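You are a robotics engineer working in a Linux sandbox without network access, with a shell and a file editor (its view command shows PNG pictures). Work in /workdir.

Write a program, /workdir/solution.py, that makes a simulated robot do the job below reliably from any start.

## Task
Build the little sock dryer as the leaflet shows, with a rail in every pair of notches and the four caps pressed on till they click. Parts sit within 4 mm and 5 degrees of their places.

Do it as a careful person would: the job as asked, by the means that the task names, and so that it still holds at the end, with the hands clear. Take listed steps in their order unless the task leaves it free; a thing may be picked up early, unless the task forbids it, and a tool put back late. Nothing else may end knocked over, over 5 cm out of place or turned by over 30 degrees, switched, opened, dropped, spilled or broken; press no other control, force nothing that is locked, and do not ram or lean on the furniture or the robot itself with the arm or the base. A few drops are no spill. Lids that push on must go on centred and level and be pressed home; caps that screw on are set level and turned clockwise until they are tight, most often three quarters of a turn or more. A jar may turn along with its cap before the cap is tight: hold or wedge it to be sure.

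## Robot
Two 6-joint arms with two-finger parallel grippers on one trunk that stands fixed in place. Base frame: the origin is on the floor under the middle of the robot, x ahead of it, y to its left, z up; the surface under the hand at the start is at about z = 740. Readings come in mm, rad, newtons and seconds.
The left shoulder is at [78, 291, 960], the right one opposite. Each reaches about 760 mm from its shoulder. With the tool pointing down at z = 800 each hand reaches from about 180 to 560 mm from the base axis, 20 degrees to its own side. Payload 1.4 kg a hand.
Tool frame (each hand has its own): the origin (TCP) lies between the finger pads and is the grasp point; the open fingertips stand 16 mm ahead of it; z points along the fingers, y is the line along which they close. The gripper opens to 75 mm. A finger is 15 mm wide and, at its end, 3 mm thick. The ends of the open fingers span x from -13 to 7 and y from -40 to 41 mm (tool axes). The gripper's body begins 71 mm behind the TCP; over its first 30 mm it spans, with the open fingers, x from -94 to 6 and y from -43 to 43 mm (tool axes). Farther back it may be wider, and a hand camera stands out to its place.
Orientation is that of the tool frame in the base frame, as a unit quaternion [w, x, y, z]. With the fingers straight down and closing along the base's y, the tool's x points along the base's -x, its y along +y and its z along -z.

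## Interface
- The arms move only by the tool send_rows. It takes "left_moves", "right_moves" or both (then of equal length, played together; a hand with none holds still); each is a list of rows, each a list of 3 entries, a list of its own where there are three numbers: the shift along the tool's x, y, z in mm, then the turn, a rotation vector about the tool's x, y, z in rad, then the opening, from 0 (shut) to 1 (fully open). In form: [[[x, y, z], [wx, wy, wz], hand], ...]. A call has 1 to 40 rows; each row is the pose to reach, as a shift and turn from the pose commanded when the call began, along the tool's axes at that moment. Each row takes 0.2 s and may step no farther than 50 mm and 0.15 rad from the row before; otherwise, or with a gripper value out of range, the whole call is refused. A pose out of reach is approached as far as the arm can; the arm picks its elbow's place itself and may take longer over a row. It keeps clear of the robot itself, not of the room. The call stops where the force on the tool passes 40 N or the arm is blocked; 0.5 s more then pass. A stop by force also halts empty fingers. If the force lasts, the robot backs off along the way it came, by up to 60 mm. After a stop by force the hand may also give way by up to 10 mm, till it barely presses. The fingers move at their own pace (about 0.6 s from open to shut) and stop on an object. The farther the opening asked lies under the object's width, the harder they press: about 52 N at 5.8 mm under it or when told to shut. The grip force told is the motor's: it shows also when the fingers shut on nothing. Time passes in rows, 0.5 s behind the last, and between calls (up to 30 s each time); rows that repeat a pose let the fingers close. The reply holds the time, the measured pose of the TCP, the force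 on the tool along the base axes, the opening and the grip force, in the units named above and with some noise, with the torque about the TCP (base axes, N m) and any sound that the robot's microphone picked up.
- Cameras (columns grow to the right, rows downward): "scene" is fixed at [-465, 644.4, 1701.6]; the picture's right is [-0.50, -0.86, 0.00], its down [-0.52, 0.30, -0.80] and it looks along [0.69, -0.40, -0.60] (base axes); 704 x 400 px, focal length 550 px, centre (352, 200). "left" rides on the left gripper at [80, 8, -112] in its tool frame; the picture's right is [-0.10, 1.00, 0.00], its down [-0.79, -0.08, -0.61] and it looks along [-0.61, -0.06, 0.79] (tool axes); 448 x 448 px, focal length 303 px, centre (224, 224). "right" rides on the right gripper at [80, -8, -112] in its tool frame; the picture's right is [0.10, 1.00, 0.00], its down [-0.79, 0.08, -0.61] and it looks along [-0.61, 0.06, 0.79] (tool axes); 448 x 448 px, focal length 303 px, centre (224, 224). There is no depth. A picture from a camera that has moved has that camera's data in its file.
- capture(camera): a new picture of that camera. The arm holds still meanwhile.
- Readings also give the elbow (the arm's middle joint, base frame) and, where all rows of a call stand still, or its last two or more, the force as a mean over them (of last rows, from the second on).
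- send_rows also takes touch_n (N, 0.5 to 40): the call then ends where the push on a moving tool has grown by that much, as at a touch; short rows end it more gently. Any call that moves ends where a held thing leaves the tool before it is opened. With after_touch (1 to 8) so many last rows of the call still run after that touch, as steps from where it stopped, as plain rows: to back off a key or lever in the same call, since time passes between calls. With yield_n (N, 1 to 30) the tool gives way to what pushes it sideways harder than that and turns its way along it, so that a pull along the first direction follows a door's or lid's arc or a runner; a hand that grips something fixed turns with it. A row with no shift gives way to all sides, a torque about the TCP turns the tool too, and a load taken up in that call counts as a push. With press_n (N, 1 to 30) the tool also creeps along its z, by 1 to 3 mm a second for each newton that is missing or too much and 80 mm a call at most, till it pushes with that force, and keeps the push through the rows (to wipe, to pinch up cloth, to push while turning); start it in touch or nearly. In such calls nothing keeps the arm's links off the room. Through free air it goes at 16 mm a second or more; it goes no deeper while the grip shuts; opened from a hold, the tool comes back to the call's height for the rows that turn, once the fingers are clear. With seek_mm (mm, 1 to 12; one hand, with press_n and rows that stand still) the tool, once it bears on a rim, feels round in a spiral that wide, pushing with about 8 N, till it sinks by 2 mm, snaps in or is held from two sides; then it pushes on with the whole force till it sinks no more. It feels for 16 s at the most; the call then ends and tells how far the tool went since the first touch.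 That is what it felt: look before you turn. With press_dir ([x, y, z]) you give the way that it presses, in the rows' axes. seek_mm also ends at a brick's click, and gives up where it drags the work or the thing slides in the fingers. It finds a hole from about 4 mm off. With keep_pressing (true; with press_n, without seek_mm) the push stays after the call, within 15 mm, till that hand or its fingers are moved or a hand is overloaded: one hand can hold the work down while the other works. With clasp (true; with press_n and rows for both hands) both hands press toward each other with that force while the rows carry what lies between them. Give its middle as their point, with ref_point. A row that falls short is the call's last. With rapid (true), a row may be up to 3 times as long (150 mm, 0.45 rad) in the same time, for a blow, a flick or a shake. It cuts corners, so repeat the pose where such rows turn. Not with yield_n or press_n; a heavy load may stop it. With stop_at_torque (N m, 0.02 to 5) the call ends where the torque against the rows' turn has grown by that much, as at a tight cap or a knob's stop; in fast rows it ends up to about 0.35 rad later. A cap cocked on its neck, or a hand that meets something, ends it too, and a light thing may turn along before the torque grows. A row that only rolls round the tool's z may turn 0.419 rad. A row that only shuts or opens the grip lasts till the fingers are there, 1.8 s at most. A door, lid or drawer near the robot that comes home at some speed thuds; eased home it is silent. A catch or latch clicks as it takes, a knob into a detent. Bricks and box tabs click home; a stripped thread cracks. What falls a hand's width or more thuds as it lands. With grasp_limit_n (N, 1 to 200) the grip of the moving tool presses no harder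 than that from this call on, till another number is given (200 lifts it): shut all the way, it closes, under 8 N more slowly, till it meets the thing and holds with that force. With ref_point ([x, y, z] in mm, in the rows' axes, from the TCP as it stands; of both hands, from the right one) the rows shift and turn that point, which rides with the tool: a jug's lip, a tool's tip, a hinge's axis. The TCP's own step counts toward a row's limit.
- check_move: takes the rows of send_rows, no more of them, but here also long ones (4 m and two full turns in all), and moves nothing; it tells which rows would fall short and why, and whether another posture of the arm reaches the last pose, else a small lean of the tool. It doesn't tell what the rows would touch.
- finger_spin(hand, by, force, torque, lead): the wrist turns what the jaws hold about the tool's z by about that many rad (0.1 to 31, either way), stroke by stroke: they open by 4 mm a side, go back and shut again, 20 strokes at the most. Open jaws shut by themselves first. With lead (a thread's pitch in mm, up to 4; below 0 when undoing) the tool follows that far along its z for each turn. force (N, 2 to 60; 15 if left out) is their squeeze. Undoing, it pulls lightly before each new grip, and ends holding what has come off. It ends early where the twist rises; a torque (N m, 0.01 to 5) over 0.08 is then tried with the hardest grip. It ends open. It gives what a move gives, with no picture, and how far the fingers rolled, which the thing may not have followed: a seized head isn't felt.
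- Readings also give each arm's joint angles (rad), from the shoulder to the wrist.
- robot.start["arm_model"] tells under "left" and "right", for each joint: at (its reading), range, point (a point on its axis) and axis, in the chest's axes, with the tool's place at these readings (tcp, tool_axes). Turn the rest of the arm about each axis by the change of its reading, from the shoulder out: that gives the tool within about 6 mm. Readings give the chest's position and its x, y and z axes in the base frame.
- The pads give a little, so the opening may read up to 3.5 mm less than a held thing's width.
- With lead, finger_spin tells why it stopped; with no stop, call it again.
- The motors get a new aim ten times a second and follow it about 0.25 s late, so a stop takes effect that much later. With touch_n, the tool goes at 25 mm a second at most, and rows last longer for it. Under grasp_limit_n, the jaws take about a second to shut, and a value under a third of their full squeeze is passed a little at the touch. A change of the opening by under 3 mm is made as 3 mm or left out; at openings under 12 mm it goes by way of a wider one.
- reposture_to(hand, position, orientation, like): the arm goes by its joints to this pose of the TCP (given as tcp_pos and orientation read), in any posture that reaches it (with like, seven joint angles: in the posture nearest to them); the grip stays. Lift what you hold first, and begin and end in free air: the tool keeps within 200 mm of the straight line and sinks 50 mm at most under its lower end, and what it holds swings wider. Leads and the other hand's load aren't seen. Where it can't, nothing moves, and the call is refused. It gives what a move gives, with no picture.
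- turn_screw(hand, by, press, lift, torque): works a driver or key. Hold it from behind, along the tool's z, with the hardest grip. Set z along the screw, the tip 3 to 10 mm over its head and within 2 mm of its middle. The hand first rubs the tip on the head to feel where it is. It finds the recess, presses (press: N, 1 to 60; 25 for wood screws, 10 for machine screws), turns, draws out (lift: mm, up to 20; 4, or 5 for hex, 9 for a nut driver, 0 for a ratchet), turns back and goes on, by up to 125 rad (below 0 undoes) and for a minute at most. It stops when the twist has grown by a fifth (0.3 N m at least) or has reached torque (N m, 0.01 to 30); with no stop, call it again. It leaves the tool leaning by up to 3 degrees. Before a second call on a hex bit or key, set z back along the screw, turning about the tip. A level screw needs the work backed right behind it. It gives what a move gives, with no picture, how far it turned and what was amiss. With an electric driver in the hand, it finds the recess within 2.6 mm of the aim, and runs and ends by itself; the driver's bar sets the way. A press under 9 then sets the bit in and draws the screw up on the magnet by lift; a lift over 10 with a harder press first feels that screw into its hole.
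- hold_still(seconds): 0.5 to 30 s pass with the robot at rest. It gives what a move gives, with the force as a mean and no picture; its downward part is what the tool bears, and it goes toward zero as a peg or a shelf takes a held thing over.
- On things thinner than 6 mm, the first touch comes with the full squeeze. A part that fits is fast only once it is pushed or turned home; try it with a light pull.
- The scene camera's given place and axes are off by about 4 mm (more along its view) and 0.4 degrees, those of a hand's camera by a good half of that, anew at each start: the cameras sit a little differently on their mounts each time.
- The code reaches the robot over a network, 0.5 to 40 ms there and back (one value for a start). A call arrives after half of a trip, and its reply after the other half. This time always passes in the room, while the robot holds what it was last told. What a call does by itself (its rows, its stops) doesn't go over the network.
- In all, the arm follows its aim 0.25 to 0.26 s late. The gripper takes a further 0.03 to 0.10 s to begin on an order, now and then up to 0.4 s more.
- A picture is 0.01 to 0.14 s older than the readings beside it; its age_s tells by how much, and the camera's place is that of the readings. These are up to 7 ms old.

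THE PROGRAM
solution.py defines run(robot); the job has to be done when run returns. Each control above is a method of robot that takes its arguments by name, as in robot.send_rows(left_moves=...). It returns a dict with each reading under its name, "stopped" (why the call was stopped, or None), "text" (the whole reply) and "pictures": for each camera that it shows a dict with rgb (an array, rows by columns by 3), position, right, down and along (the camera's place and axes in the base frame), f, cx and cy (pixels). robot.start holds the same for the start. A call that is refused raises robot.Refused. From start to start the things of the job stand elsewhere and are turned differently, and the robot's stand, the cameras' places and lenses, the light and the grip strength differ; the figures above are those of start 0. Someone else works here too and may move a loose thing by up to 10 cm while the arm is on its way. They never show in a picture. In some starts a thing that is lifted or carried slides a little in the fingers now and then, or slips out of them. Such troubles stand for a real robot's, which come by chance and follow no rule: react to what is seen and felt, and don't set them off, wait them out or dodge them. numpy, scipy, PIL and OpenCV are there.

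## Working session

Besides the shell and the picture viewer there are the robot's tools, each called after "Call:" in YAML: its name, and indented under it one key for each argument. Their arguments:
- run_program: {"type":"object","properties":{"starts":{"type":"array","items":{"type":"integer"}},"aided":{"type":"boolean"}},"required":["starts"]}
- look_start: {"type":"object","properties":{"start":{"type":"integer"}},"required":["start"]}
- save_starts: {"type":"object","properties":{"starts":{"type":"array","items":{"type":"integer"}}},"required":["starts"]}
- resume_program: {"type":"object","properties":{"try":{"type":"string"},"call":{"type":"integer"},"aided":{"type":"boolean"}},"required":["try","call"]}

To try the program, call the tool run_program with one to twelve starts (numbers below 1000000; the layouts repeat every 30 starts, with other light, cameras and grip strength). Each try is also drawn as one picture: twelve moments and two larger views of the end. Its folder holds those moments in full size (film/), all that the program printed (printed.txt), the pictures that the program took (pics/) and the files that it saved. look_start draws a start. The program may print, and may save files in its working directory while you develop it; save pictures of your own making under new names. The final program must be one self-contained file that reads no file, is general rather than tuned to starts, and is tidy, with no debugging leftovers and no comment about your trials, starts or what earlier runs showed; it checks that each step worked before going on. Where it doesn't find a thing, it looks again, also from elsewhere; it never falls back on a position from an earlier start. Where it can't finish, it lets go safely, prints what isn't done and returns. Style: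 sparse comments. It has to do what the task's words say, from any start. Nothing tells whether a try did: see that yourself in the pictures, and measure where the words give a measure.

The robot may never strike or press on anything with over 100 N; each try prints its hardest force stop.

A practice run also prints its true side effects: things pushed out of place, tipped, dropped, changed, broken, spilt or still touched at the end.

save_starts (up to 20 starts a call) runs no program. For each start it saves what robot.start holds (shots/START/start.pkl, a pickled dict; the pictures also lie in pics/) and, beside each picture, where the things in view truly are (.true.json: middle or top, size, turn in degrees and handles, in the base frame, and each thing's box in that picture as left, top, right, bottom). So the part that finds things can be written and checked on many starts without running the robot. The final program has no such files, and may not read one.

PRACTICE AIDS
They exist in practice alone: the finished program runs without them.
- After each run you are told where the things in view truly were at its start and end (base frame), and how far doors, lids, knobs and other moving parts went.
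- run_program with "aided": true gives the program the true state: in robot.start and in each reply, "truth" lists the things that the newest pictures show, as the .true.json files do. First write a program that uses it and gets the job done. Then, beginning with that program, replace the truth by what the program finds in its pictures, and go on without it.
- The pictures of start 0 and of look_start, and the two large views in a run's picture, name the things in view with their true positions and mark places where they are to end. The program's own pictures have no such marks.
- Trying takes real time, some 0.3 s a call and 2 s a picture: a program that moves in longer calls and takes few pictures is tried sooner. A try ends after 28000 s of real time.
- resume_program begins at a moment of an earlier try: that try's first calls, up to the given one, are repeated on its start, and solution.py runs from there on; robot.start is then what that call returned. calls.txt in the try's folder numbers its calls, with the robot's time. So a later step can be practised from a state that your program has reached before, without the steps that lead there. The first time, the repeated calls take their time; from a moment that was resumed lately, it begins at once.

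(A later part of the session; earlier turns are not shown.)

```bash
cd /workdir && cat src/d_view.py
```

```text
# ---------------------------------------------------------------- seeing shapes in pictures

class Lens:
    """A camera at a pose; enough to tell what it would see."""

    def __init__(self, pose, f, centre, screens=(), bare_table=None):
        self.pose, self.f, self.centre = pose, f, centre
        self.screens, self.bare_table = list(screens), bare_table

    def ground(self, uv, height):
        rays = np.c_[(uv - self.centre) / self.f, np.ones(len(uv))] @ self.pose[:3, :3].T
        eye = self.pose[:3, 3]
        return eye + rays * ((height - eye[2]) / np.minimum(rays[:, 2], -0.01))[:, None]

    def against_table(self, uv):
        if self.bare_table is None:
            return np.ones(len(uv), bool)
        points = self.ground(uv, TABLE)[:, :2]
        return ((points > self.bare_table[0]) & (points < self.bare_table[1])).all(1)

    def pixels(self, points):
        return points[..., :2] / np.maximum(points[..., 2:], 1) * self.f + self.centre

    def framed(self, points, border=4):
        return (np.abs(self.pixels(points) - self.centre) < self.centre - border).all(-1) & (points[..., 2] > 20)

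    def hidden(self, points, scene):
        """Which points (camera frame) lie behind a solid of the scene, a list of (world pose, shape)."""
        out = np.zeros(len(points), bool)
        flat, reach = points[:, :2] / points[:, 2:], 1 - 0.3 / norm(points)
        for pose, shape in list(scene) + self.screens:
            pose = inv(self.pose) @ pose
            corners = apply(pose, shape.corners)
            corners[:, :2] /= np.maximum(corners[:, 2:], 1)
            low, high = (f.reduceat(corners, shape.starts)[:, None] for f in (np.minimum, np.maximum))
            maybe = ((flat > low[..., :2]) & (flat < high[..., :2])).all(-1) & (points[:, 2] > low[..., 2]) & (high[..., 2] > 1)
            for k in np.flatnonzero(maybe.any(1)):
                i = np.flatnonzero(maybe[k] & ~out)
                normals = shape.solids[k].normals @ pose[:3, :3].T
                slope = points[i] @ normals.T
                t = (shape.solids[k].offsets + normals @ pose[:3, 3] - 0.12) / np.where(slope == 0, 1e-9, slope)
                enter, leave = np.where(slope < 0, t, 0).max(1), np.where(slope >= 0, t, 1).min(1)
                out[i[enter < np.minimum(leave, reach[i])]] = True
        return out

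    def outlines(self, things, scene, most=260):
        """The visible edges of each (world pose, shape) of things."""
        found = []
        for pose, shape in things:
            pose = inv(self.pose) @ pose
            eye = shape.points - inv(pose)[:3, 3]
            a, b = (eye * shape.normal_a).sum(1) < 0, (eye * shape.normal_b).sum(1) < 0
            i = np.flatnonzero((a != b) | (a & b & shape.crease))
            i = i[self.framed(apply(pose, shape.points[i]))]
            share = max(len(i) / (2 * most), 1)
            i = i[(np.arange(int(len(i) / share)) * share).astype(int)]
            found.append((pose, shape, i, a != b, share))
        points = [apply(pose, shape.points[i]) for pose, shape, i, _, _ in found]
        masks = np.split(self.hidden(np.vstack(points), scene), np.cumsum([len(p) for p in points])[:-1])
        return [Outline(self, pose, shape, i[~mask], rim[i[~mask]], share) for (pose, shape, i, rim, share), mask in zip(found, masks)]


class View(Lens):
    def __init__(self, picture):
        u, _, v = np.linalg.svd(np.c_[picture["right"], picture["down"], picture["along"]])
        pose = shift_by(picture["position"])
        pose[:3, :3] = u @ v
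        super().__init__(pose, picture["f"], np.array([picture["cx"], picture["cy"]]) - 0.5)
        self.rgb = np.asarray(picture["rgb"])
        soft = cv2.GaussianBlur(self.rgb.astype(np.float32), (0, 0), 0.6)
        self.linear = cv2.GaussianBlur((self.rgb.astype(np.float32) / 255) ** 2.2, (0, 0), 0.6)
        self.root = np.sqrt(soft + 4)
        logs = np.log(soft + 8)
        grey = np.median(logs[-108:-48, 100:-100], (0, 1))  # the gripper's body
        r, g, b = np.moveaxis(logs - grey, -1, 0)
        tint, green = b - (r + g) / 2, np.clip(g - (r + b) / 2, -0.04, 0.1)
        self.layers = np.dstack([np.clip((tint - 0.14) / 0.26, 0, 1), np.minimum(r, b) / 0.45 - green / 0.06,
                                 np.clip((-tint - 0.1) / 0.15, 0, 1) * (r - g < 0.35),
                                 np.clip((0.8 - np.maximum(r, b)) / 0.45, 0, 1), g / 0.3]).astype(np.float32)
        self.blurs = {}

    def blurred(self, sigma):
        if sigma not in self.blurs:
            self.blurs[sigma] = cv2.GaussianBlur(self.layers, (0, 0), sigma)
        return self.blurs[sigma]


def sample(image, uv):
    return cv2.remap(image, np.ascontiguousarray(uv, np.float32), None, cv2.INTER_LINEAR, borderMode=cv2.BORDER_REPLICATE)


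class Outline:
    """Edge points of one shape as one camera sees them. Poses are in the camera's frame."""

    def __init__(self, view, pose, shape, index, silhouette, share):
        self.view, self.silhouette, self.shape = view, silhouette, shape
        self.points, self.colour = shape.points[index], shape.colour[index]
        seen, turn = apply(pose, self.points), pose[:3, :3].T
        plane = np.cross(seen, shape.steps[index] @ turn)
        outward = (plane * ((shape.normal_a[index] + shape.normal_b[index]) @ turn)).sum(1) >= 0
        self.normals = unit(plane[:, :2]) * np.where(outward, 1, -1)[:, None]
        self.weights = np.minimum(norm(plane[:, :2]) / seen[:, 2] ** 2 * view.f / 4, 1) * share
        # white edges before the walls may look darker or lighter than these, or not show at all
        self.pale = (self.colour == WHITE) & ~view.against_table(view.pixels(seen))
        self.weights *= np.where(self.pale, 0.3, 1)
        self.length = 4 * self.weights[silhouette].sum()
        self.match = 0.0

    def slopes(self, pose):
        """Pixels by which the edges move outward for a small twist of the shape."""
        seen = apply(pose, self.points)
        ray = np.c_[self.normals, -(self.normals * seen[:, :2]).sum(1) / seen[:, 2]] * self.view.f / seen[:, 2:]
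        ray = ray @ pose[:3, :3]
        return np.c_[ray, np.cross(self.points, ray)]

    def spread(self, pose, cov):
        slopes = self.slopes(pose)
        return np.sqrt(np.percentile(((slopes @ cov) * slopes).sum(1), 85))

    def contrast(self, poses, cov, blur, most=110):
        """For each pose, the summed step into the shape's colour across its silhouette; rare directions count more."""
        i = np.flatnonzero(self.silhouette)
        slopes, weights = self.slopes(poses[0])[i], self.weights[i]
        telling = ((slopes @ cov @ np.linalg.inv(np.eye(6) + (slopes.T * weights) @ slopes @ cov)) * slopes).sum(1)
        weights = np.cumsum(weights * np.clip(telling / (np.median(telling) + 1e-12), 1, 6))
        i = i[np.searchsorted(weights, (np.arange(most) + 0.5) / most * weights[-1])]
        uv, image = self.view.pixels(apply(poses, self.points[i])), self.view.blurred(blur)
        offset = self.normals[i] * (blur + 0.4)
        layer = np.where(self.pale, BRIGHT, self.colour)[i]
        step = (sample(image, uv - offset) - sample(image, uv + offset))[:, np.arange(most), layer]
        return np.clip(np.where(self.pale[i], np.abs(step), step), -0.4, 1).mean(1) * self.length

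    def search(self, uv, reach):
        """Outward distance to the likeliest edge, and its strength."""
        view, rows = self.view, np.arange(len(uv))
        s = np.arange(-np.ceil(reach) - 2, np.ceil(reach) + 2.1, 0.5)
        line = uv[:, None] + s[:, None] * self.normals[:, None]
        root, layers = sample(view.root, line), sample(view.layers, line)
        own = layers[rows, :, self.colour]
        slope = norm(root[:, 4:-2] - root[:, 2:-4])
        inner, outer = own[:, :-6], own[:, 6:]
        white, rim = (self.colour == WHITE)[:, None], self.silhouette[:, None]
        tinted = np.where(white, 1 - layers[:, :-6, [BLUE, WOOD]].max(-1), np.maximum(inner, outer * ~rim))
        inward = np.where(rim & ~self.pale[:, None], inner - outer, 0.65)
        score = np.minimum(slope, 2.5) * (0.1 + tinted) * (0.35 + np.clip(inward, -0.2, 1))
        score = (score * np.exp(-(s[3:-3] / reach) ** 2))[:, 1:-1] * ((slope[:, 1:-1] >= slope[:, :-2]) & (slope[:, 1:-1] > slope[:, 2:]))
        best = score.argmax(1) + 1
        steps = np.diff(sample(view.linear, line)[rows[:, None], best[:, None] + np.arange(-1, 8)], axis=1)
        mass = np.maximum((steps * (steps[:, 3] + steps[:, 4])[:, None]).sum(2), 0) ** 2
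        fine = 0.5 * mass @ (np.arange(8) - 3.5) / (mass.sum(1) + 1e-14)
        self.tinted = tinted[:, tinted.shape[1] // 2] > 0.3
        return s[3 + best] + fine, slope[rows, best] * (score.max(1) > 0) * (tinted[rows, best] > 0.2) * (inward[rows, best] > -0.4)

    def evidence(self, pose, reach):
        """Information matrix and vector for the twist that would put the shape onto its edges."""
        offset, strength = self.search(self.view.pixels(apply(pose, self.points)), reach)
        found = strength > 0.45
        hit = found & (np.abs(offset) < 0.9)
        counted = self.weights * self.silhouette
        self.match = counted @ hit / (counted @ np.where(hit | ~self.tinted, 1, 0.5) + 1e-9)
        return self.information(pose, found / (1 + (offset / max(0.45, reach / 2 - 0.6)) ** 2), offset)

    def information(self, pose, trust=1.0, offset=0.0):
        """Allows for outlines that look a little shifted or swollen, and for faults of the model."""
        rows = np.c_[self.slopes(pose), self.normals, self.silhouette, np.zeros(len(self.points)) + offset]
        m = rows.T @ (rows * (self.weights * trust / 0.6 ** 2)[:, None])
        faults = np.array([0.1, 0.1, 0.2]) * (1 + 1.5 * (self.colour == WHITE).mean())
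        m = m - m[:, 6:9] @ np.linalg.solve(m[6:9, 6:9] + np.diag(faults ** -2), m[6:9])
        about = adjoint(shift_by(self.shape.middle))
        slack = about @ np.diag([0.12] * 3 + [0.12 / self.shape.size] * 3) ** 2 @ about.T
        softer = np.linalg.inv(np.eye(6) + m[:6, :6] @ slack)
        return softer @ m[:6, :6], softer @ m[:6, 9]


def draw(cov, count):
    values, vectors = np.linalg.eigh(cov)
    return RNG.normal(size=(count, len(cov))) * np.sqrt(np.maximum(values, 0)) @ vectors.T


def align(shape, pose, cov, views, scene, count=500):
    """Coarse search for the world pose at which the silhouette has most contrast in the views."""
    guess, prior = pose, np.linalg.inv(cov + 1e-10 * np.eye(6))
    for level in range(7):
        if level in (0, 2, 4):
            outlines = [v.outlines([(pose, shape)], scene + [(pose, shape)], 120)[0] for v in views]
            outlines = [o for o in outlines if o.length > 15]
        if not outlines:
            break
        spreads = [o.spread(inv(o.view.pose) @ pose, cov) for o in outlines]
        if max(spreads) < 0.7:
            break
        poses = pose @ twist(draw(cov, count) * np.linspace(0, 1.4, count)[:, None] ** 0.3)
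        blurs = [min((0.8, 1.5, 2.5, 4, 6), key=lambda b: abs(b - s / 3.5)) for s in spreads]
        scores = sum(o.contrast(inv(o.view.pose) @ poses, cov, b) for o, b in zip(outlines, blurs))
        moves = untwist(inv(guess) @ poses)
        pose = poses[np.argmax(scores - 0.008 * max(scores.max(), 0) * np.minimum(((moves @ prior) * moves).sum(1), 25))]
        cov = cov * 0.22
    return pose


def fit(shape, guess, cov, views, scene, count=500):
    """Pose of one shape from several views of known pose: pose, share and length of the outline that is matched."""
    pose = align(shape, guess, cov, views, scene, count)
    prior = np.linalg.inv(cov + 1e-10 * np.eye(6))
    for step, reach in enumerate((4, 3, 3, 2, 2, 2)):
        if step in (0, 3):
            outlines = [v.outlines([(pose, shape)], scene + [(pose, shape)], 150)[0] for v in views]
            outlines = [o for o in outlines if o.length > 15]
            if not outlines:
                return pose, 0.0, 0.0
        info, pull = map(sum, zip(*[o.evidence(inv(o.view.pose) @ pose, reach) for o in outlines]))
        pose = pose @ twist(np.linalg.solve(info + prior, pull + prior @ untwist(inv(pose) @ guess)))
    matched = sum(o.match * o.length for o in outlines)
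    return pose, matched / sum(o.length for o in outlines), matched
```

```bash
cd /workdir && cat src/e_arm.py src/f_world.py
```

```text
# ---------------------------------------------------------------- the arms: errors and motion

class Trouble(Exception):
    """A step did not go as planned; the caller may look again and retry."""


class Stopped(Trouble):
    """The robot ended a move early."""


class BaseMoved(Trouble):
    """The base is not where it was."""


class Estimate:
    """One Gaussian over the arms' errors and the parts' poses."""

    def __init__(self):
        self.mean, self.cov = np.zeros(0), np.zeros((0, 0))

    def add(self, mean, sigma):
        slot = slice(len(self.mean), len(self.mean) + len(mean))
        self.mean = np.r_[self.mean, mean]
        self.cov = np.pad(self.cov, (0, len(mean)))
        self.cov[slot, slot] = np.diag(np.square(sigma))
        return slot

    def drop_last(self, count):
        self.mean, self.cov = self.mean[:-count], self.cov[:-count, :-count]

    def fade(self, slot, keep, noise):
        self.mean[slot] *= keep
        self.cov[slot] *= keep
        self.cov[:, slot] *= keep
        self.cov[slot, slot] += noise

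    def gain(self, slopes, info):
        """Kalman gain, to be applied to an information vector."""
        across = self.cov @ slopes.T
        return across @ np.linalg.inv(np.eye(len(info)) + info @ slopes @ across)

    def absorb(self, slopes, info, pull=None):
        gain = self.gain(slopes, info)
        if pull is not None:
            self.mean += gain @ pull
        self.cov -= gain @ info @ slopes @ self.cov
        self.cov = (self.cov + self.cov.T) / 2


STIFFNESS = np.array([80, 80, 80, 10, 10, 10]) * 1e3  # N mm / rad
FRICTION_LAG = np.array([6, 19, 16, 15, 14, 11]) * 1e-3
STEP_NOISE = np.array([1.3, 3, 3, 2.8, 2.2, 2.5]) * 1e-3
MASSES = ((1, (0, 0, 132), 1.4), (2, (125, 0, 50), 1.0), (3, (35, 0, -50), 0.46), (4, (0, 0, -25), 0.4), (5, (0, 0, -80), 0.7))
JOINT_TWISTS = 6 * np.arange(6) + 9 + np.array(AXES)
SUBSETS = (np.arange(1, 64)[:, None] >> np.arange(6)) % 2 == 1


def gravity_torque(f):
    torque = np.zeros(6)
    for k, centre, mass in MASSES:
        moments = np.cross(apply(f[k], centre) - f[:k + 1, :3, 3], [0, 0, -9.81e-3 * mass])
        torque[:k + 1] += (moments * f[np.arange(k + 1), :3, AXES[:k + 1]]).sum(1)
    return torque


def pose_error(have, want):
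    """Shift and turn, in world axes, that take one pose to another."""
    return np.r_[want[:3, 3] - have[:3, 3], have[:3, :3] @ untwist(inv(have) @ want)[3:]]


def damped_solve(slopes, error):
    scale = np.array([1, 1, 1, 150, 150, 150.0])
    a = slopes * scale[:, None]
    return np.linalg.solve(a.T @ a + 25 * np.eye(6), a.T @ (error * scale))


def lever_weights(tool, points, vertical, turn):
    """Maps a pose error at the TCP to the errors (mm) that matter: those of some points, and the turn."""
    rows = [np.diag([1, 1, vertical]) @ np.c_[np.eye(3), np.cross(p - tool[:3, 3], np.eye(3))] for p in points]
    return np.vstack([np.vstack(rows) / np.sqrt(len(rows)), np.c_[np.zeros((3, 3)), turn * np.eye(3)]])


class Arm:
    """Drives one arm by its joints and tells where its tool truly is."""

    def __init__(self, robot, hand, estimate):
        self.robot, self.hand, self.estimate = robot, hand, estimate
        links = np.tile([0.9] * 3 + [0.003] * 3, 7)
        links[:3] = 3
        links[JOINT_TWISTS] = 0.01, 0.012, 0.015, 0.02, 0.025, 0.06
        # link faults, backlash, sag under gravity, what is left over in this posture, the camera's mount
        mean = np.r_[np.zeros(42), np.array([-2.4, -1, -0.3, -0.8, -1.1, -0.6, 0, 0.7, 1, 6, 0, 0]) * 1e-3, np.zeros(12)]
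        sigma = np.r_[links, np.array([0.8] * 6 + [0, 0.4, 0.8, 2, 2, 0] + [1.8] * 6) * 1e-3, [2.2] * 3, [0.004] * 3]
        self.slot = estimate.add(mean, sigma)
        self.leftover, self.mount_fault = (slice(self.slot.start + k, self.slot.start + k + 6) for k in (54, 60))
        self.slack, self.lag = np.zeros(6), np.tile(FRICTION_LAG, (2, 1))
        self.opening, self.load, self.synced = 75.0, None, False
        self.q = self.command = self.joints(robot.start)
        self.note(robot.start)
        view = View(robot.start["pictures"][hand])
        self.mount, self.f, self.centre = inv(fk(hand, self.q)) @ view.pose, view.f, view.centre

    def joints(self, reply):
        """Motor angles, sharpened with the finer reading of the tool's pose."""
        r, s = reply[self.hand + "_joint angles"], SIDE[self.hand]
        q = np.array([-s * r[0], r[1], r[3] - PI / 2, r[4] - PI / 2, s * (r[5] - PI / 2), s * r[6]])
        tool = shift_by(reply[self.hand + "_tcp_pos"])
        tool[:3, :3] = Rotation.from_quat(np.roll(reply[self.hand + "_orientation"], -1)).as_matrix()
        scale = np.array([0.01] * 3 + [1] * 3)
        a = jacobian(self.hand, q) * scale[:, None]
        return q + np.linalg.solve(a.T @ a + np.eye(6), a.T @ (pose_error(fk(self.hand, q), tool) * scale))

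    def note(self, reply):
        q = self.joints(reply)
        step, lead = q - self.q, self.command - q
        slack = np.clip(self.slack + np.where(np.abs(step) > 8e-4, step, 0) / 0.0025, -1, 1)
        slack = np.where((np.abs(lead) > 0.5 * FRICTION_LAG) & (np.abs(step) > 0.01), np.sign(lead), slack)
        keep = np.exp(-max(norm(step) - 0.002, 0) / 0.35)
        noise = 0.0018 ** 2 * (1 - keep ** 2) + (np.array([5, 2, 2, 2, 2, 2]) * 1e-4 * (slack - self.slack)) ** 2
        self.estimate.fade(self.leftover, keep, np.diag(noise + 1e-8))
        self.q, self.slack, self.readings = q, slack, list(reply[self.hand + "_joint angles"])
        self.gap, self.force = reply[self.hand + "_finger_gap"], np.array(reply[self.hand + "_contact_force"])

    def locate(self, q=None):
        """True pose of the tool, and its slopes against the estimate."""
        q = self.q if q is None else q
        x = self.estimate.mean[self.slot]
        features = np.array([self.slack, gravity_torque(frames(self.hand, q)), np.ones(6)])
        faults = x[:42].copy()
        faults[JOINT_TWISTS] += (x[42:60].reshape(3, 6) * features).sum(0)
        faults = twist(faults.reshape(7, 6))
        chain = [shift(*ROOT[self.hand]) @ faults[0]]
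        for j in range(6):
            chain.append(chain[-1] @ LINKS[j] @ rot(AXES[j], q[j]) @ faults[j + 1])
        tool = chain[-1] @ FLANGE
        links = np.hstack([adjoint(m) for m in inv(tool) @ np.array(chain)])
        slopes = np.zeros((6, len(self.estimate.mean)))
        slopes[:, self.slot] = np.hstack([links] + [links[:, JOINT_TWISTS] * f for f in features] + [np.zeros((6, 6))])
        return tool, slopes

    @property
    def pose(self):
        return self.locate()[0]

    def locate_camera(self, q=None):
        tool, slopes = self.locate(q)
        mount = self.mount @ twist(self.estimate.mean[self.mount_fault])
        slopes = adjoint(inv(mount)) @ slopes
        slopes[:, self.mount_fault] = np.eye(6)
        return tool @ mount, slopes

    @contextmanager
    def as_at(self, view):
        """Lets the estimate think that the arm still stands as it did for an earlier view."""
        def switch(state):
            self.q, self.slack, self.gap = state
            self.estimate.fade(self.leftover, 0, 0.002 ** 2 * np.eye(6))
        now = self.q, self.slack, self.gap
        switch(view.state)
        yield
        switch(now)

    def bias(self, q):
        """What a faultless arm would have to add to the motor angles q to stand as this one does."""
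        return damped_solve(jacobian(self.hand, q), pose_error(fk(self.hand, q), self.locate(q)[0]))

    @property
    def posture(self):
        return self.q + self.bias(self.q)

    def motors(self, postures):
        postures = np.array(postures)
        ends = [self.bias(q - self.bias(q)) for q in postures[[0, -1]]]
        return postures - np.linspace(ends[0], ends[1], len(postures))

    def call(self, control, **arguments):
        try:
            reply = getattr(self.robot, control)(**arguments)
        except self.robot.Refused as refusal:
            self.command, self.synced = self.q, False
            raise Trouble(f"the {self.hand} arm was refused a move ({refusal})")
        self.note(reply)
        if self.load and any(sound in str(reply.get("heard")) for sound in ("snap", "click")):
            self.load.clicked = True
        dbg_reply(reply)
        return reply

    def sync(self):
        """Makes the pose that the robot commands known again."""
        tool, self.command = fk(self.hand, self.q), self.q
        orientation = np.roll(Rotation.from_matrix(tool[:3, :3]).as_quat(), 1)
        self.call("reposture_to", hand=self.hand, position=tool[:3, 3].tolist(), orientation=orientation.tolist(), like=self.readings)
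        self.synced = True

    def send(self, commands):
        """Plays motor commands as rows."""
        if not self.synced:
            self.sync()
        rows = [self.command]
        for command in np.clip(commands, LOWEST, HIGHEST):
            step = untwist(inv(fk(self.hand, rows[-1])) @ fk(self.hand, command))
            rows += list(np.linspace(rows[-1], command, int(max(norm(step[:3]) / 46, norm(step[3:]) / 0.14)) + 2)[1:])
        for k in range(1, len(rows), 40):
            chunk = np.array(rows[k:k + 40])
            moves = [[m[:3].tolist(), m[3:].tolist(), self.opening / 75]
                     for m in untwist(inv(fk(self.hand, self.command)) @ fk(self.hand, chunk))]
            self.command = chunk[-1]
            reply = self.call("send_rows", **{self.hand + "_moves": moves})
            if reply["stopped"] or any(key.startswith(self.hand + " hand out of reach") for key in reply):
                self.command, self.synced = self.q, False
                raise Stopped(f"the {self.hand} arm was stopped ({reply['stopped'] or 'out of reach'})")

    def lead(self, way):
        return (self.lag[0] - self.lag[1]) / 2 + way * (self.lag[0] + self.lag[1]) / 2

    def follow(self, goals, push=None, hold=1):
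        """Takes the motors through the goals, leading each by its friction; push adds to the last command."""
        commands, last, way, run = [], self.q, np.zeros(6), np.zeros(6)
        for goal in goals:
            step = np.where(np.abs(goal - last) > 0.0015, goal - last, 0)
            run = np.where(step * way < 0, 0, run) + np.abs(step)
            way, last = np.where(step == 0, way, np.sign(step)), last + step
            commands.append(last + self.lead(way))
        if push is not None:
            commands += list(np.linspace(commands[-1], commands[-1] + push, int(np.abs(push).max() / 0.1) + 2)[1:])
        self.send(commands + commands[-1:] * hold)
        if push is None:
            for side, sign in enumerate((1, -1)):
                seen = np.clip(sign * (self.command - self.q), 0.2 * FRICTION_LAG, 2 * FRICTION_LAG)
                self.lag[side] += 0.6 * (seen - self.lag[side]) * (way == sign)

    def glide(self, tool, pace=8.0, push=None):
        """Moves the tool along a straight line."""
        start = self.pose
        step = untwist(inv(start) @ tool)
        count = int(max(norm(step[:3]) / pace, norm(step[3:]) / 0.05)) + 1
        line = ik(self.hand, between(start, tool, count))
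        if not reachable(line).all():
            raise Trouble(f"the {self.hand} arm cannot reach along its way")
        motors = self.motors(line)
        self.follow((motors + np.linspace(self.q - motors[0], 0, count + 1))[1:], push)

    def give(self, point, force):
        """How far beyond the motors the command has to lie for a force at a point."""
        return force @ jacobian(self.hand, self.posture, point)[:3] / STIFFNESS

    def nudge(self, tool, weights):
        """One small correction by those joints that promise the least error in spite of their stick and slip."""
        a, b = weights @ jacobian(self.hand, self.posture), weights @ pose_error(self.pose, tool)
        some = a * SUBSETS[:, None, :]
        steps = np.linalg.solve(np.swapaxes(some, 1, 2) @ some + 100 * np.eye(6), (b @ some)[..., None])[..., 0]
        scatter = np.where(SUBSETS, STEP_NOISE + np.maximum(0.003 - np.abs(steps), 0), 0)
        cost = norm(steps @ a.T - b) ** 2 + scatter ** 2 @ norm(a.T) ** 2
        self.follow([self.q + steps[cost.argmin()]])

    def settle(self, tool, weights, within, tries=6):
        """Corrects until the weighted error is small; returns what is left."""
        for attempt in range(tries + 1):
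            error = norm(weights @ pose_error(self.pose, tool))
            if error < within * (1 + 0.08 * attempt) or attempt == tries:
                return error
            self.nudge(tool, weights)

    def set_opening(self, opening):
        if abs(opening - self.opening) > 1:
            self.opening = opening
            self.send([self.command] * 2)
# ---------------------------------------------------------------- where the parts are

def spread_about(point, shifts, turns):
    """Covariance of a part's twist for independent shifts of, and turns about, one of its points."""
    about = adjoint(shift_by(point))
    return about @ np.diag(np.r_[np.broadcast_to(shifts, 3), np.broadcast_to(turns, 3) * DEG] ** 2.0) @ about.T


def loose_spread(shape, scale=1.0):
    return spread_about(shape.middle, 4 * scale, np.array([8, 1, 1] if shape.size > 50 else [12, 12, 0.1]).clip(2.5) * scale)


class Part:
    """A thing whose pose is kept relative to its parent: the table (None), an arm or another part."""

    def __init__(self, kind, estimate):
        self.kind, self.shape, self.estimate = kind, SHAPES[kind], estimate
        self.slot = estimate.add(np.zeros(6), np.zeros(6))
        self.parent, self.local, self.known = None, np.eye(4), False
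        self.seat, self.match, self.seen = None, None, 0.0
        self.sure, self.blocking, self.clicked = False, False, False
        self.shunned = np.zeros(1)

    def locate(self):
        local = self.local @ twist(self.estimate.mean[self.slot])
        slopes = np.zeros((6, len(self.estimate.mean)))
        if self.parent is not None:
            pose, slopes = self.parent.locate()
            local, slopes = pose @ local, adjoint(inv(local)) @ slopes
        slopes[:, self.slot] += np.eye(6)
        return local, slopes

    @property
    def pose(self):
        local = self.local @ twist(self.estimate.mean[self.slot])
        return local if self.parent is None else self.parent.pose @ local

    @property
    def middle(self):
        return apply(self.pose, self.shape.middle)

    @property
    def missed(self):
        """Whether the last picture should have shown it and did not."""
        return self.match is not None and self.match < 0.4 and self.seen > 45

    def fold(self):
        self.local = self.local @ twist(self.estimate.mean[self.slot])
        self.estimate.mean[self.slot] = 0

    def put(self, parent, local, cov):
        self.parent, self.local, self.known = parent, local, True
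        self.estimate.fade(self.slot, 0, cov)

    def loosen(self, cov):
        self.estimate.cov[self.slot, self.slot] += cov

    def attach(self, parent):
        """Hands the part to another parent; its pose and the doubt about it stay."""
        local, slopes = self.locate()
        if parent is not None:
            pose, parent_slopes = parent.locate()
            local = inv(pose) @ local
            slopes = slopes - adjoint(inv(local)) @ parent_slopes
        self.parent, self.local = parent, local
        self.estimate.mean[self.slot] = 0
        cov = self.estimate.cov
        cov[self.slot] = slopes @ cov
        cov[:, self.slot] = cov @ slopes.T


def relative(locate_a, locate_b):
    """Pose of b in a's frame, and the slopes of its twist."""
    (a, slopes_a), (b, slopes_b) = locate_a, locate_b
    pose = inv(a) @ b
    return pose, slopes_b - adjoint(inv(pose)) @ slopes_a


def stacked(evidence):
    """Joins (slopes, information, pull) of several parts."""
    slopes, infos, pulls = zip(*evidence)
    return np.vstack(slopes), block_diag(*infos), np.concatenate(pulls)


# kept clear, from where the board first stood: the low things beside the board and the tall ones behind the parts
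SURROUNDINGS = [block(-140, 220, -500, -119, -20, 108), block(245, 700, 330, 1200, -20, 290)]


class World:
    GOOD_MATCH = 0.5

    def __init__(self, robot):
        self.robot, self.estimate = robot, Estimate()
        self.arms = {hand: Arm(robot, hand, self.estimate) for hand in HANDS}
        counts = {"base": 1, "board": 1, "tray": 1, "upright": 4, "wide": 2, "narrow": 2, "rail": 8, "cap": 4}
        self.parts = [Part(kind, self.estimate) for kind, count in counts.items() for _ in range(count)]
        self.base, self.board, self.tray = self.parts[:3]
        self.front_edge, self.site = 300.0, None

    def of_kind(self, *kinds):
        return [p for p in self.parts if p.kind in kinds]

    def scene(self, without=()):
        return [(p.pose, p.shape) for p in self.parts if p.known and p not in without]

    def blocks(self, without=(), table=True):
        out = [block(-2000, 2000, -2000, 2000, TABLE - 100, TABLE)] * table
        out += [block(330, 2000, -2000, 2000, TABLE, 1005)] if self.site is None else moved(self.site, SURROUNDINGS)
        for part in self.parts:
            if (part.known or part.blocking) and part not in without:
                out += moved(part.pose, part.shape.blocks)
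        return out

    def bare_table(self):
        return None if self.site is None else ((self.front_edge, self.site[1, 3] - 130), self.site[:2, 3] + (300, 1000))

    def on_table(self, points, margin):
        return points[..., 0] > self.front_edge + margin

    def screens(self, arm, q=None):
        other = self.arms[OTHER[arm.hand]]
        links = arm_blocks(other.hand, other.posture, other.gap)[:6]
        return [(arm.locate(q)[0], hand_shape(arm.gap)), (other.pose, hand_shape(other.gap)),
                (np.eye(4), block_shape(links[:4] + links[5:] + ROBOT_BLOCKS[:1]))]

    def picture(self, arm):
        view = View(self.robot.capture(camera=arm.hand)["pictures"][arm.hand])
        nudge = damped_solve(jacobian(arm.hand, arm.q), pose_error(fk(arm.hand, arm.q), view.pose @ inv(arm.mount)))
        arm.q = arm.q + nudge
        view.arm, view.state = arm, (arm.q, arm.slack, arm.gap)
        return self.aim(view)

    def aim(self, view):
        view.pose, view.screens, view.bare_table = view.arm.locate_camera()[0], self.screens(view.arm), self.bare_table()
        return view

    def review(self, view, ignore=()):
        with view.arm.as_at(view):
            return self.observe(view.arm, view, ignore)

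    def observe(self, arm, view=None, ignore=()):
        """Takes a picture and corrects the estimate with every known part that it shows."""
        view = self.aim(view) if view else self.picture(arm)
        for part in set(self.parts) - set(ignore):
            part.match, part.seen = None, 0.0
        parts = [p for p in self.parts if p.known and p not in ignore]
        start = self.estimate.mean.copy()
        for _ in range(3):
            evidence = self.converge(arm, view, parts, start)
            doubtful = [p for p in evidence if p.match < self.GOOD_MATCH]
            parts = [p for p in evidence if p not in doubtful]
            if all(np.trace(slopes.T @ info @ slopes @ self.estimate.cov) < 1 for slopes, info, _ in map(evidence.get, doubtful)):
                break
            self.estimate.mean = start.copy()
        self.estimate.mean = start
        if parts:
            self.estimate.absorb(*stacked(map(evidence.get, parts)))
        for part in self.parts:
            part.fold()
        dbg_view(self, arm, self.aim(view))
        return self.aim(view)

    def calibrate_mount(self, arm, view):
        """Finds the open fingertips in a picture, and so where the camera sits on the hand."""
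        tips = Part("fingertips", self.estimate)
        tips.put(arm, np.eye(4), spread_about((0, 0, 10), 0.2, 0.1))
        bare = copy.copy(view)
        bare.screens = []
        evidence = self.converge(arm, bare, [tips], start := self.estimate.mean.copy())
        self.estimate.mean = start
        if evidence and tips.match > 0.55:
            self.estimate.absorb(*evidence[tips])
        dbg("mount", arm.hand, tips.match, self.estimate.mean[arm.mount_fault][:3])
        self.estimate.drop_last(6)

    def in_view(self, arm, view, parts):
        view.pose = arm.locate_camera()[0]
        view.screens[:1] = [(arm.pose, shape) for _, shape in view.screens[:1]]
        outlines = view.outlines([(p.pose, p.shape) for p in parts], self.scene()) if parts else []
        return {p: o for p, o in zip(parts, outlines) if o.length > 30}

    def converge(self, arm, view, parts, start):
        est = self.estimate
        outlines, hints, cov = self.in_view(arm, view, parts), [], est.cov
        for part in sorted(outlines, key=lambda p: -outlines[p].length * (1 + (p.shape.colour == BLUE).mean())):
            pose, slopes = relative(arm.locate_camera(), part.locate())
            spread = outlines[part].spread(pose, slopes @ cov @ slopes.T)
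            if spread > 2.0:
                self.in_view(arm, view, [])
                found = align(part.shape, part.pose, slopes @ cov @ slopes.T, [view], self.scene([part]), int(np.clip(100 * spread, 400, 2500)))
                info = outlines[part].information(pose, 0.05)[0]
                hints.append((slopes, info, info @ (untwist(inv(part.pose) @ found) + slopes @ (est.mean - start))))
                slopes, info, pull = stacked(hints)
                gain = est.gain(slopes, info)
                est.mean, cov = start + gain @ pull, est.cov - gain @ info @ slopes @ est.cov
        evidence = {}
        for step, reach in enumerate((5, 4, 3, 2, 2)):
            if step == 3 or (step == 0 and hints):
                outlines = self.in_view(arm, view, parts)
            camera, evidence = arm.locate_camera(), {}
            for part, outline in outlines.items():
                pose, slopes = relative(camera, part.locate())
                info, pull = outline.evidence(pose, reach)
                evidence[part] = slopes, info, pull + info @ slopes @ (est.mean - start)
                part.match, part.seen = outline.match, outline.length
            if evidence:
                slopes, info, pull = stacked(evidence.values())
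                est.mean = start + est.gain(slopes, info) @ pull
        return evidence
```

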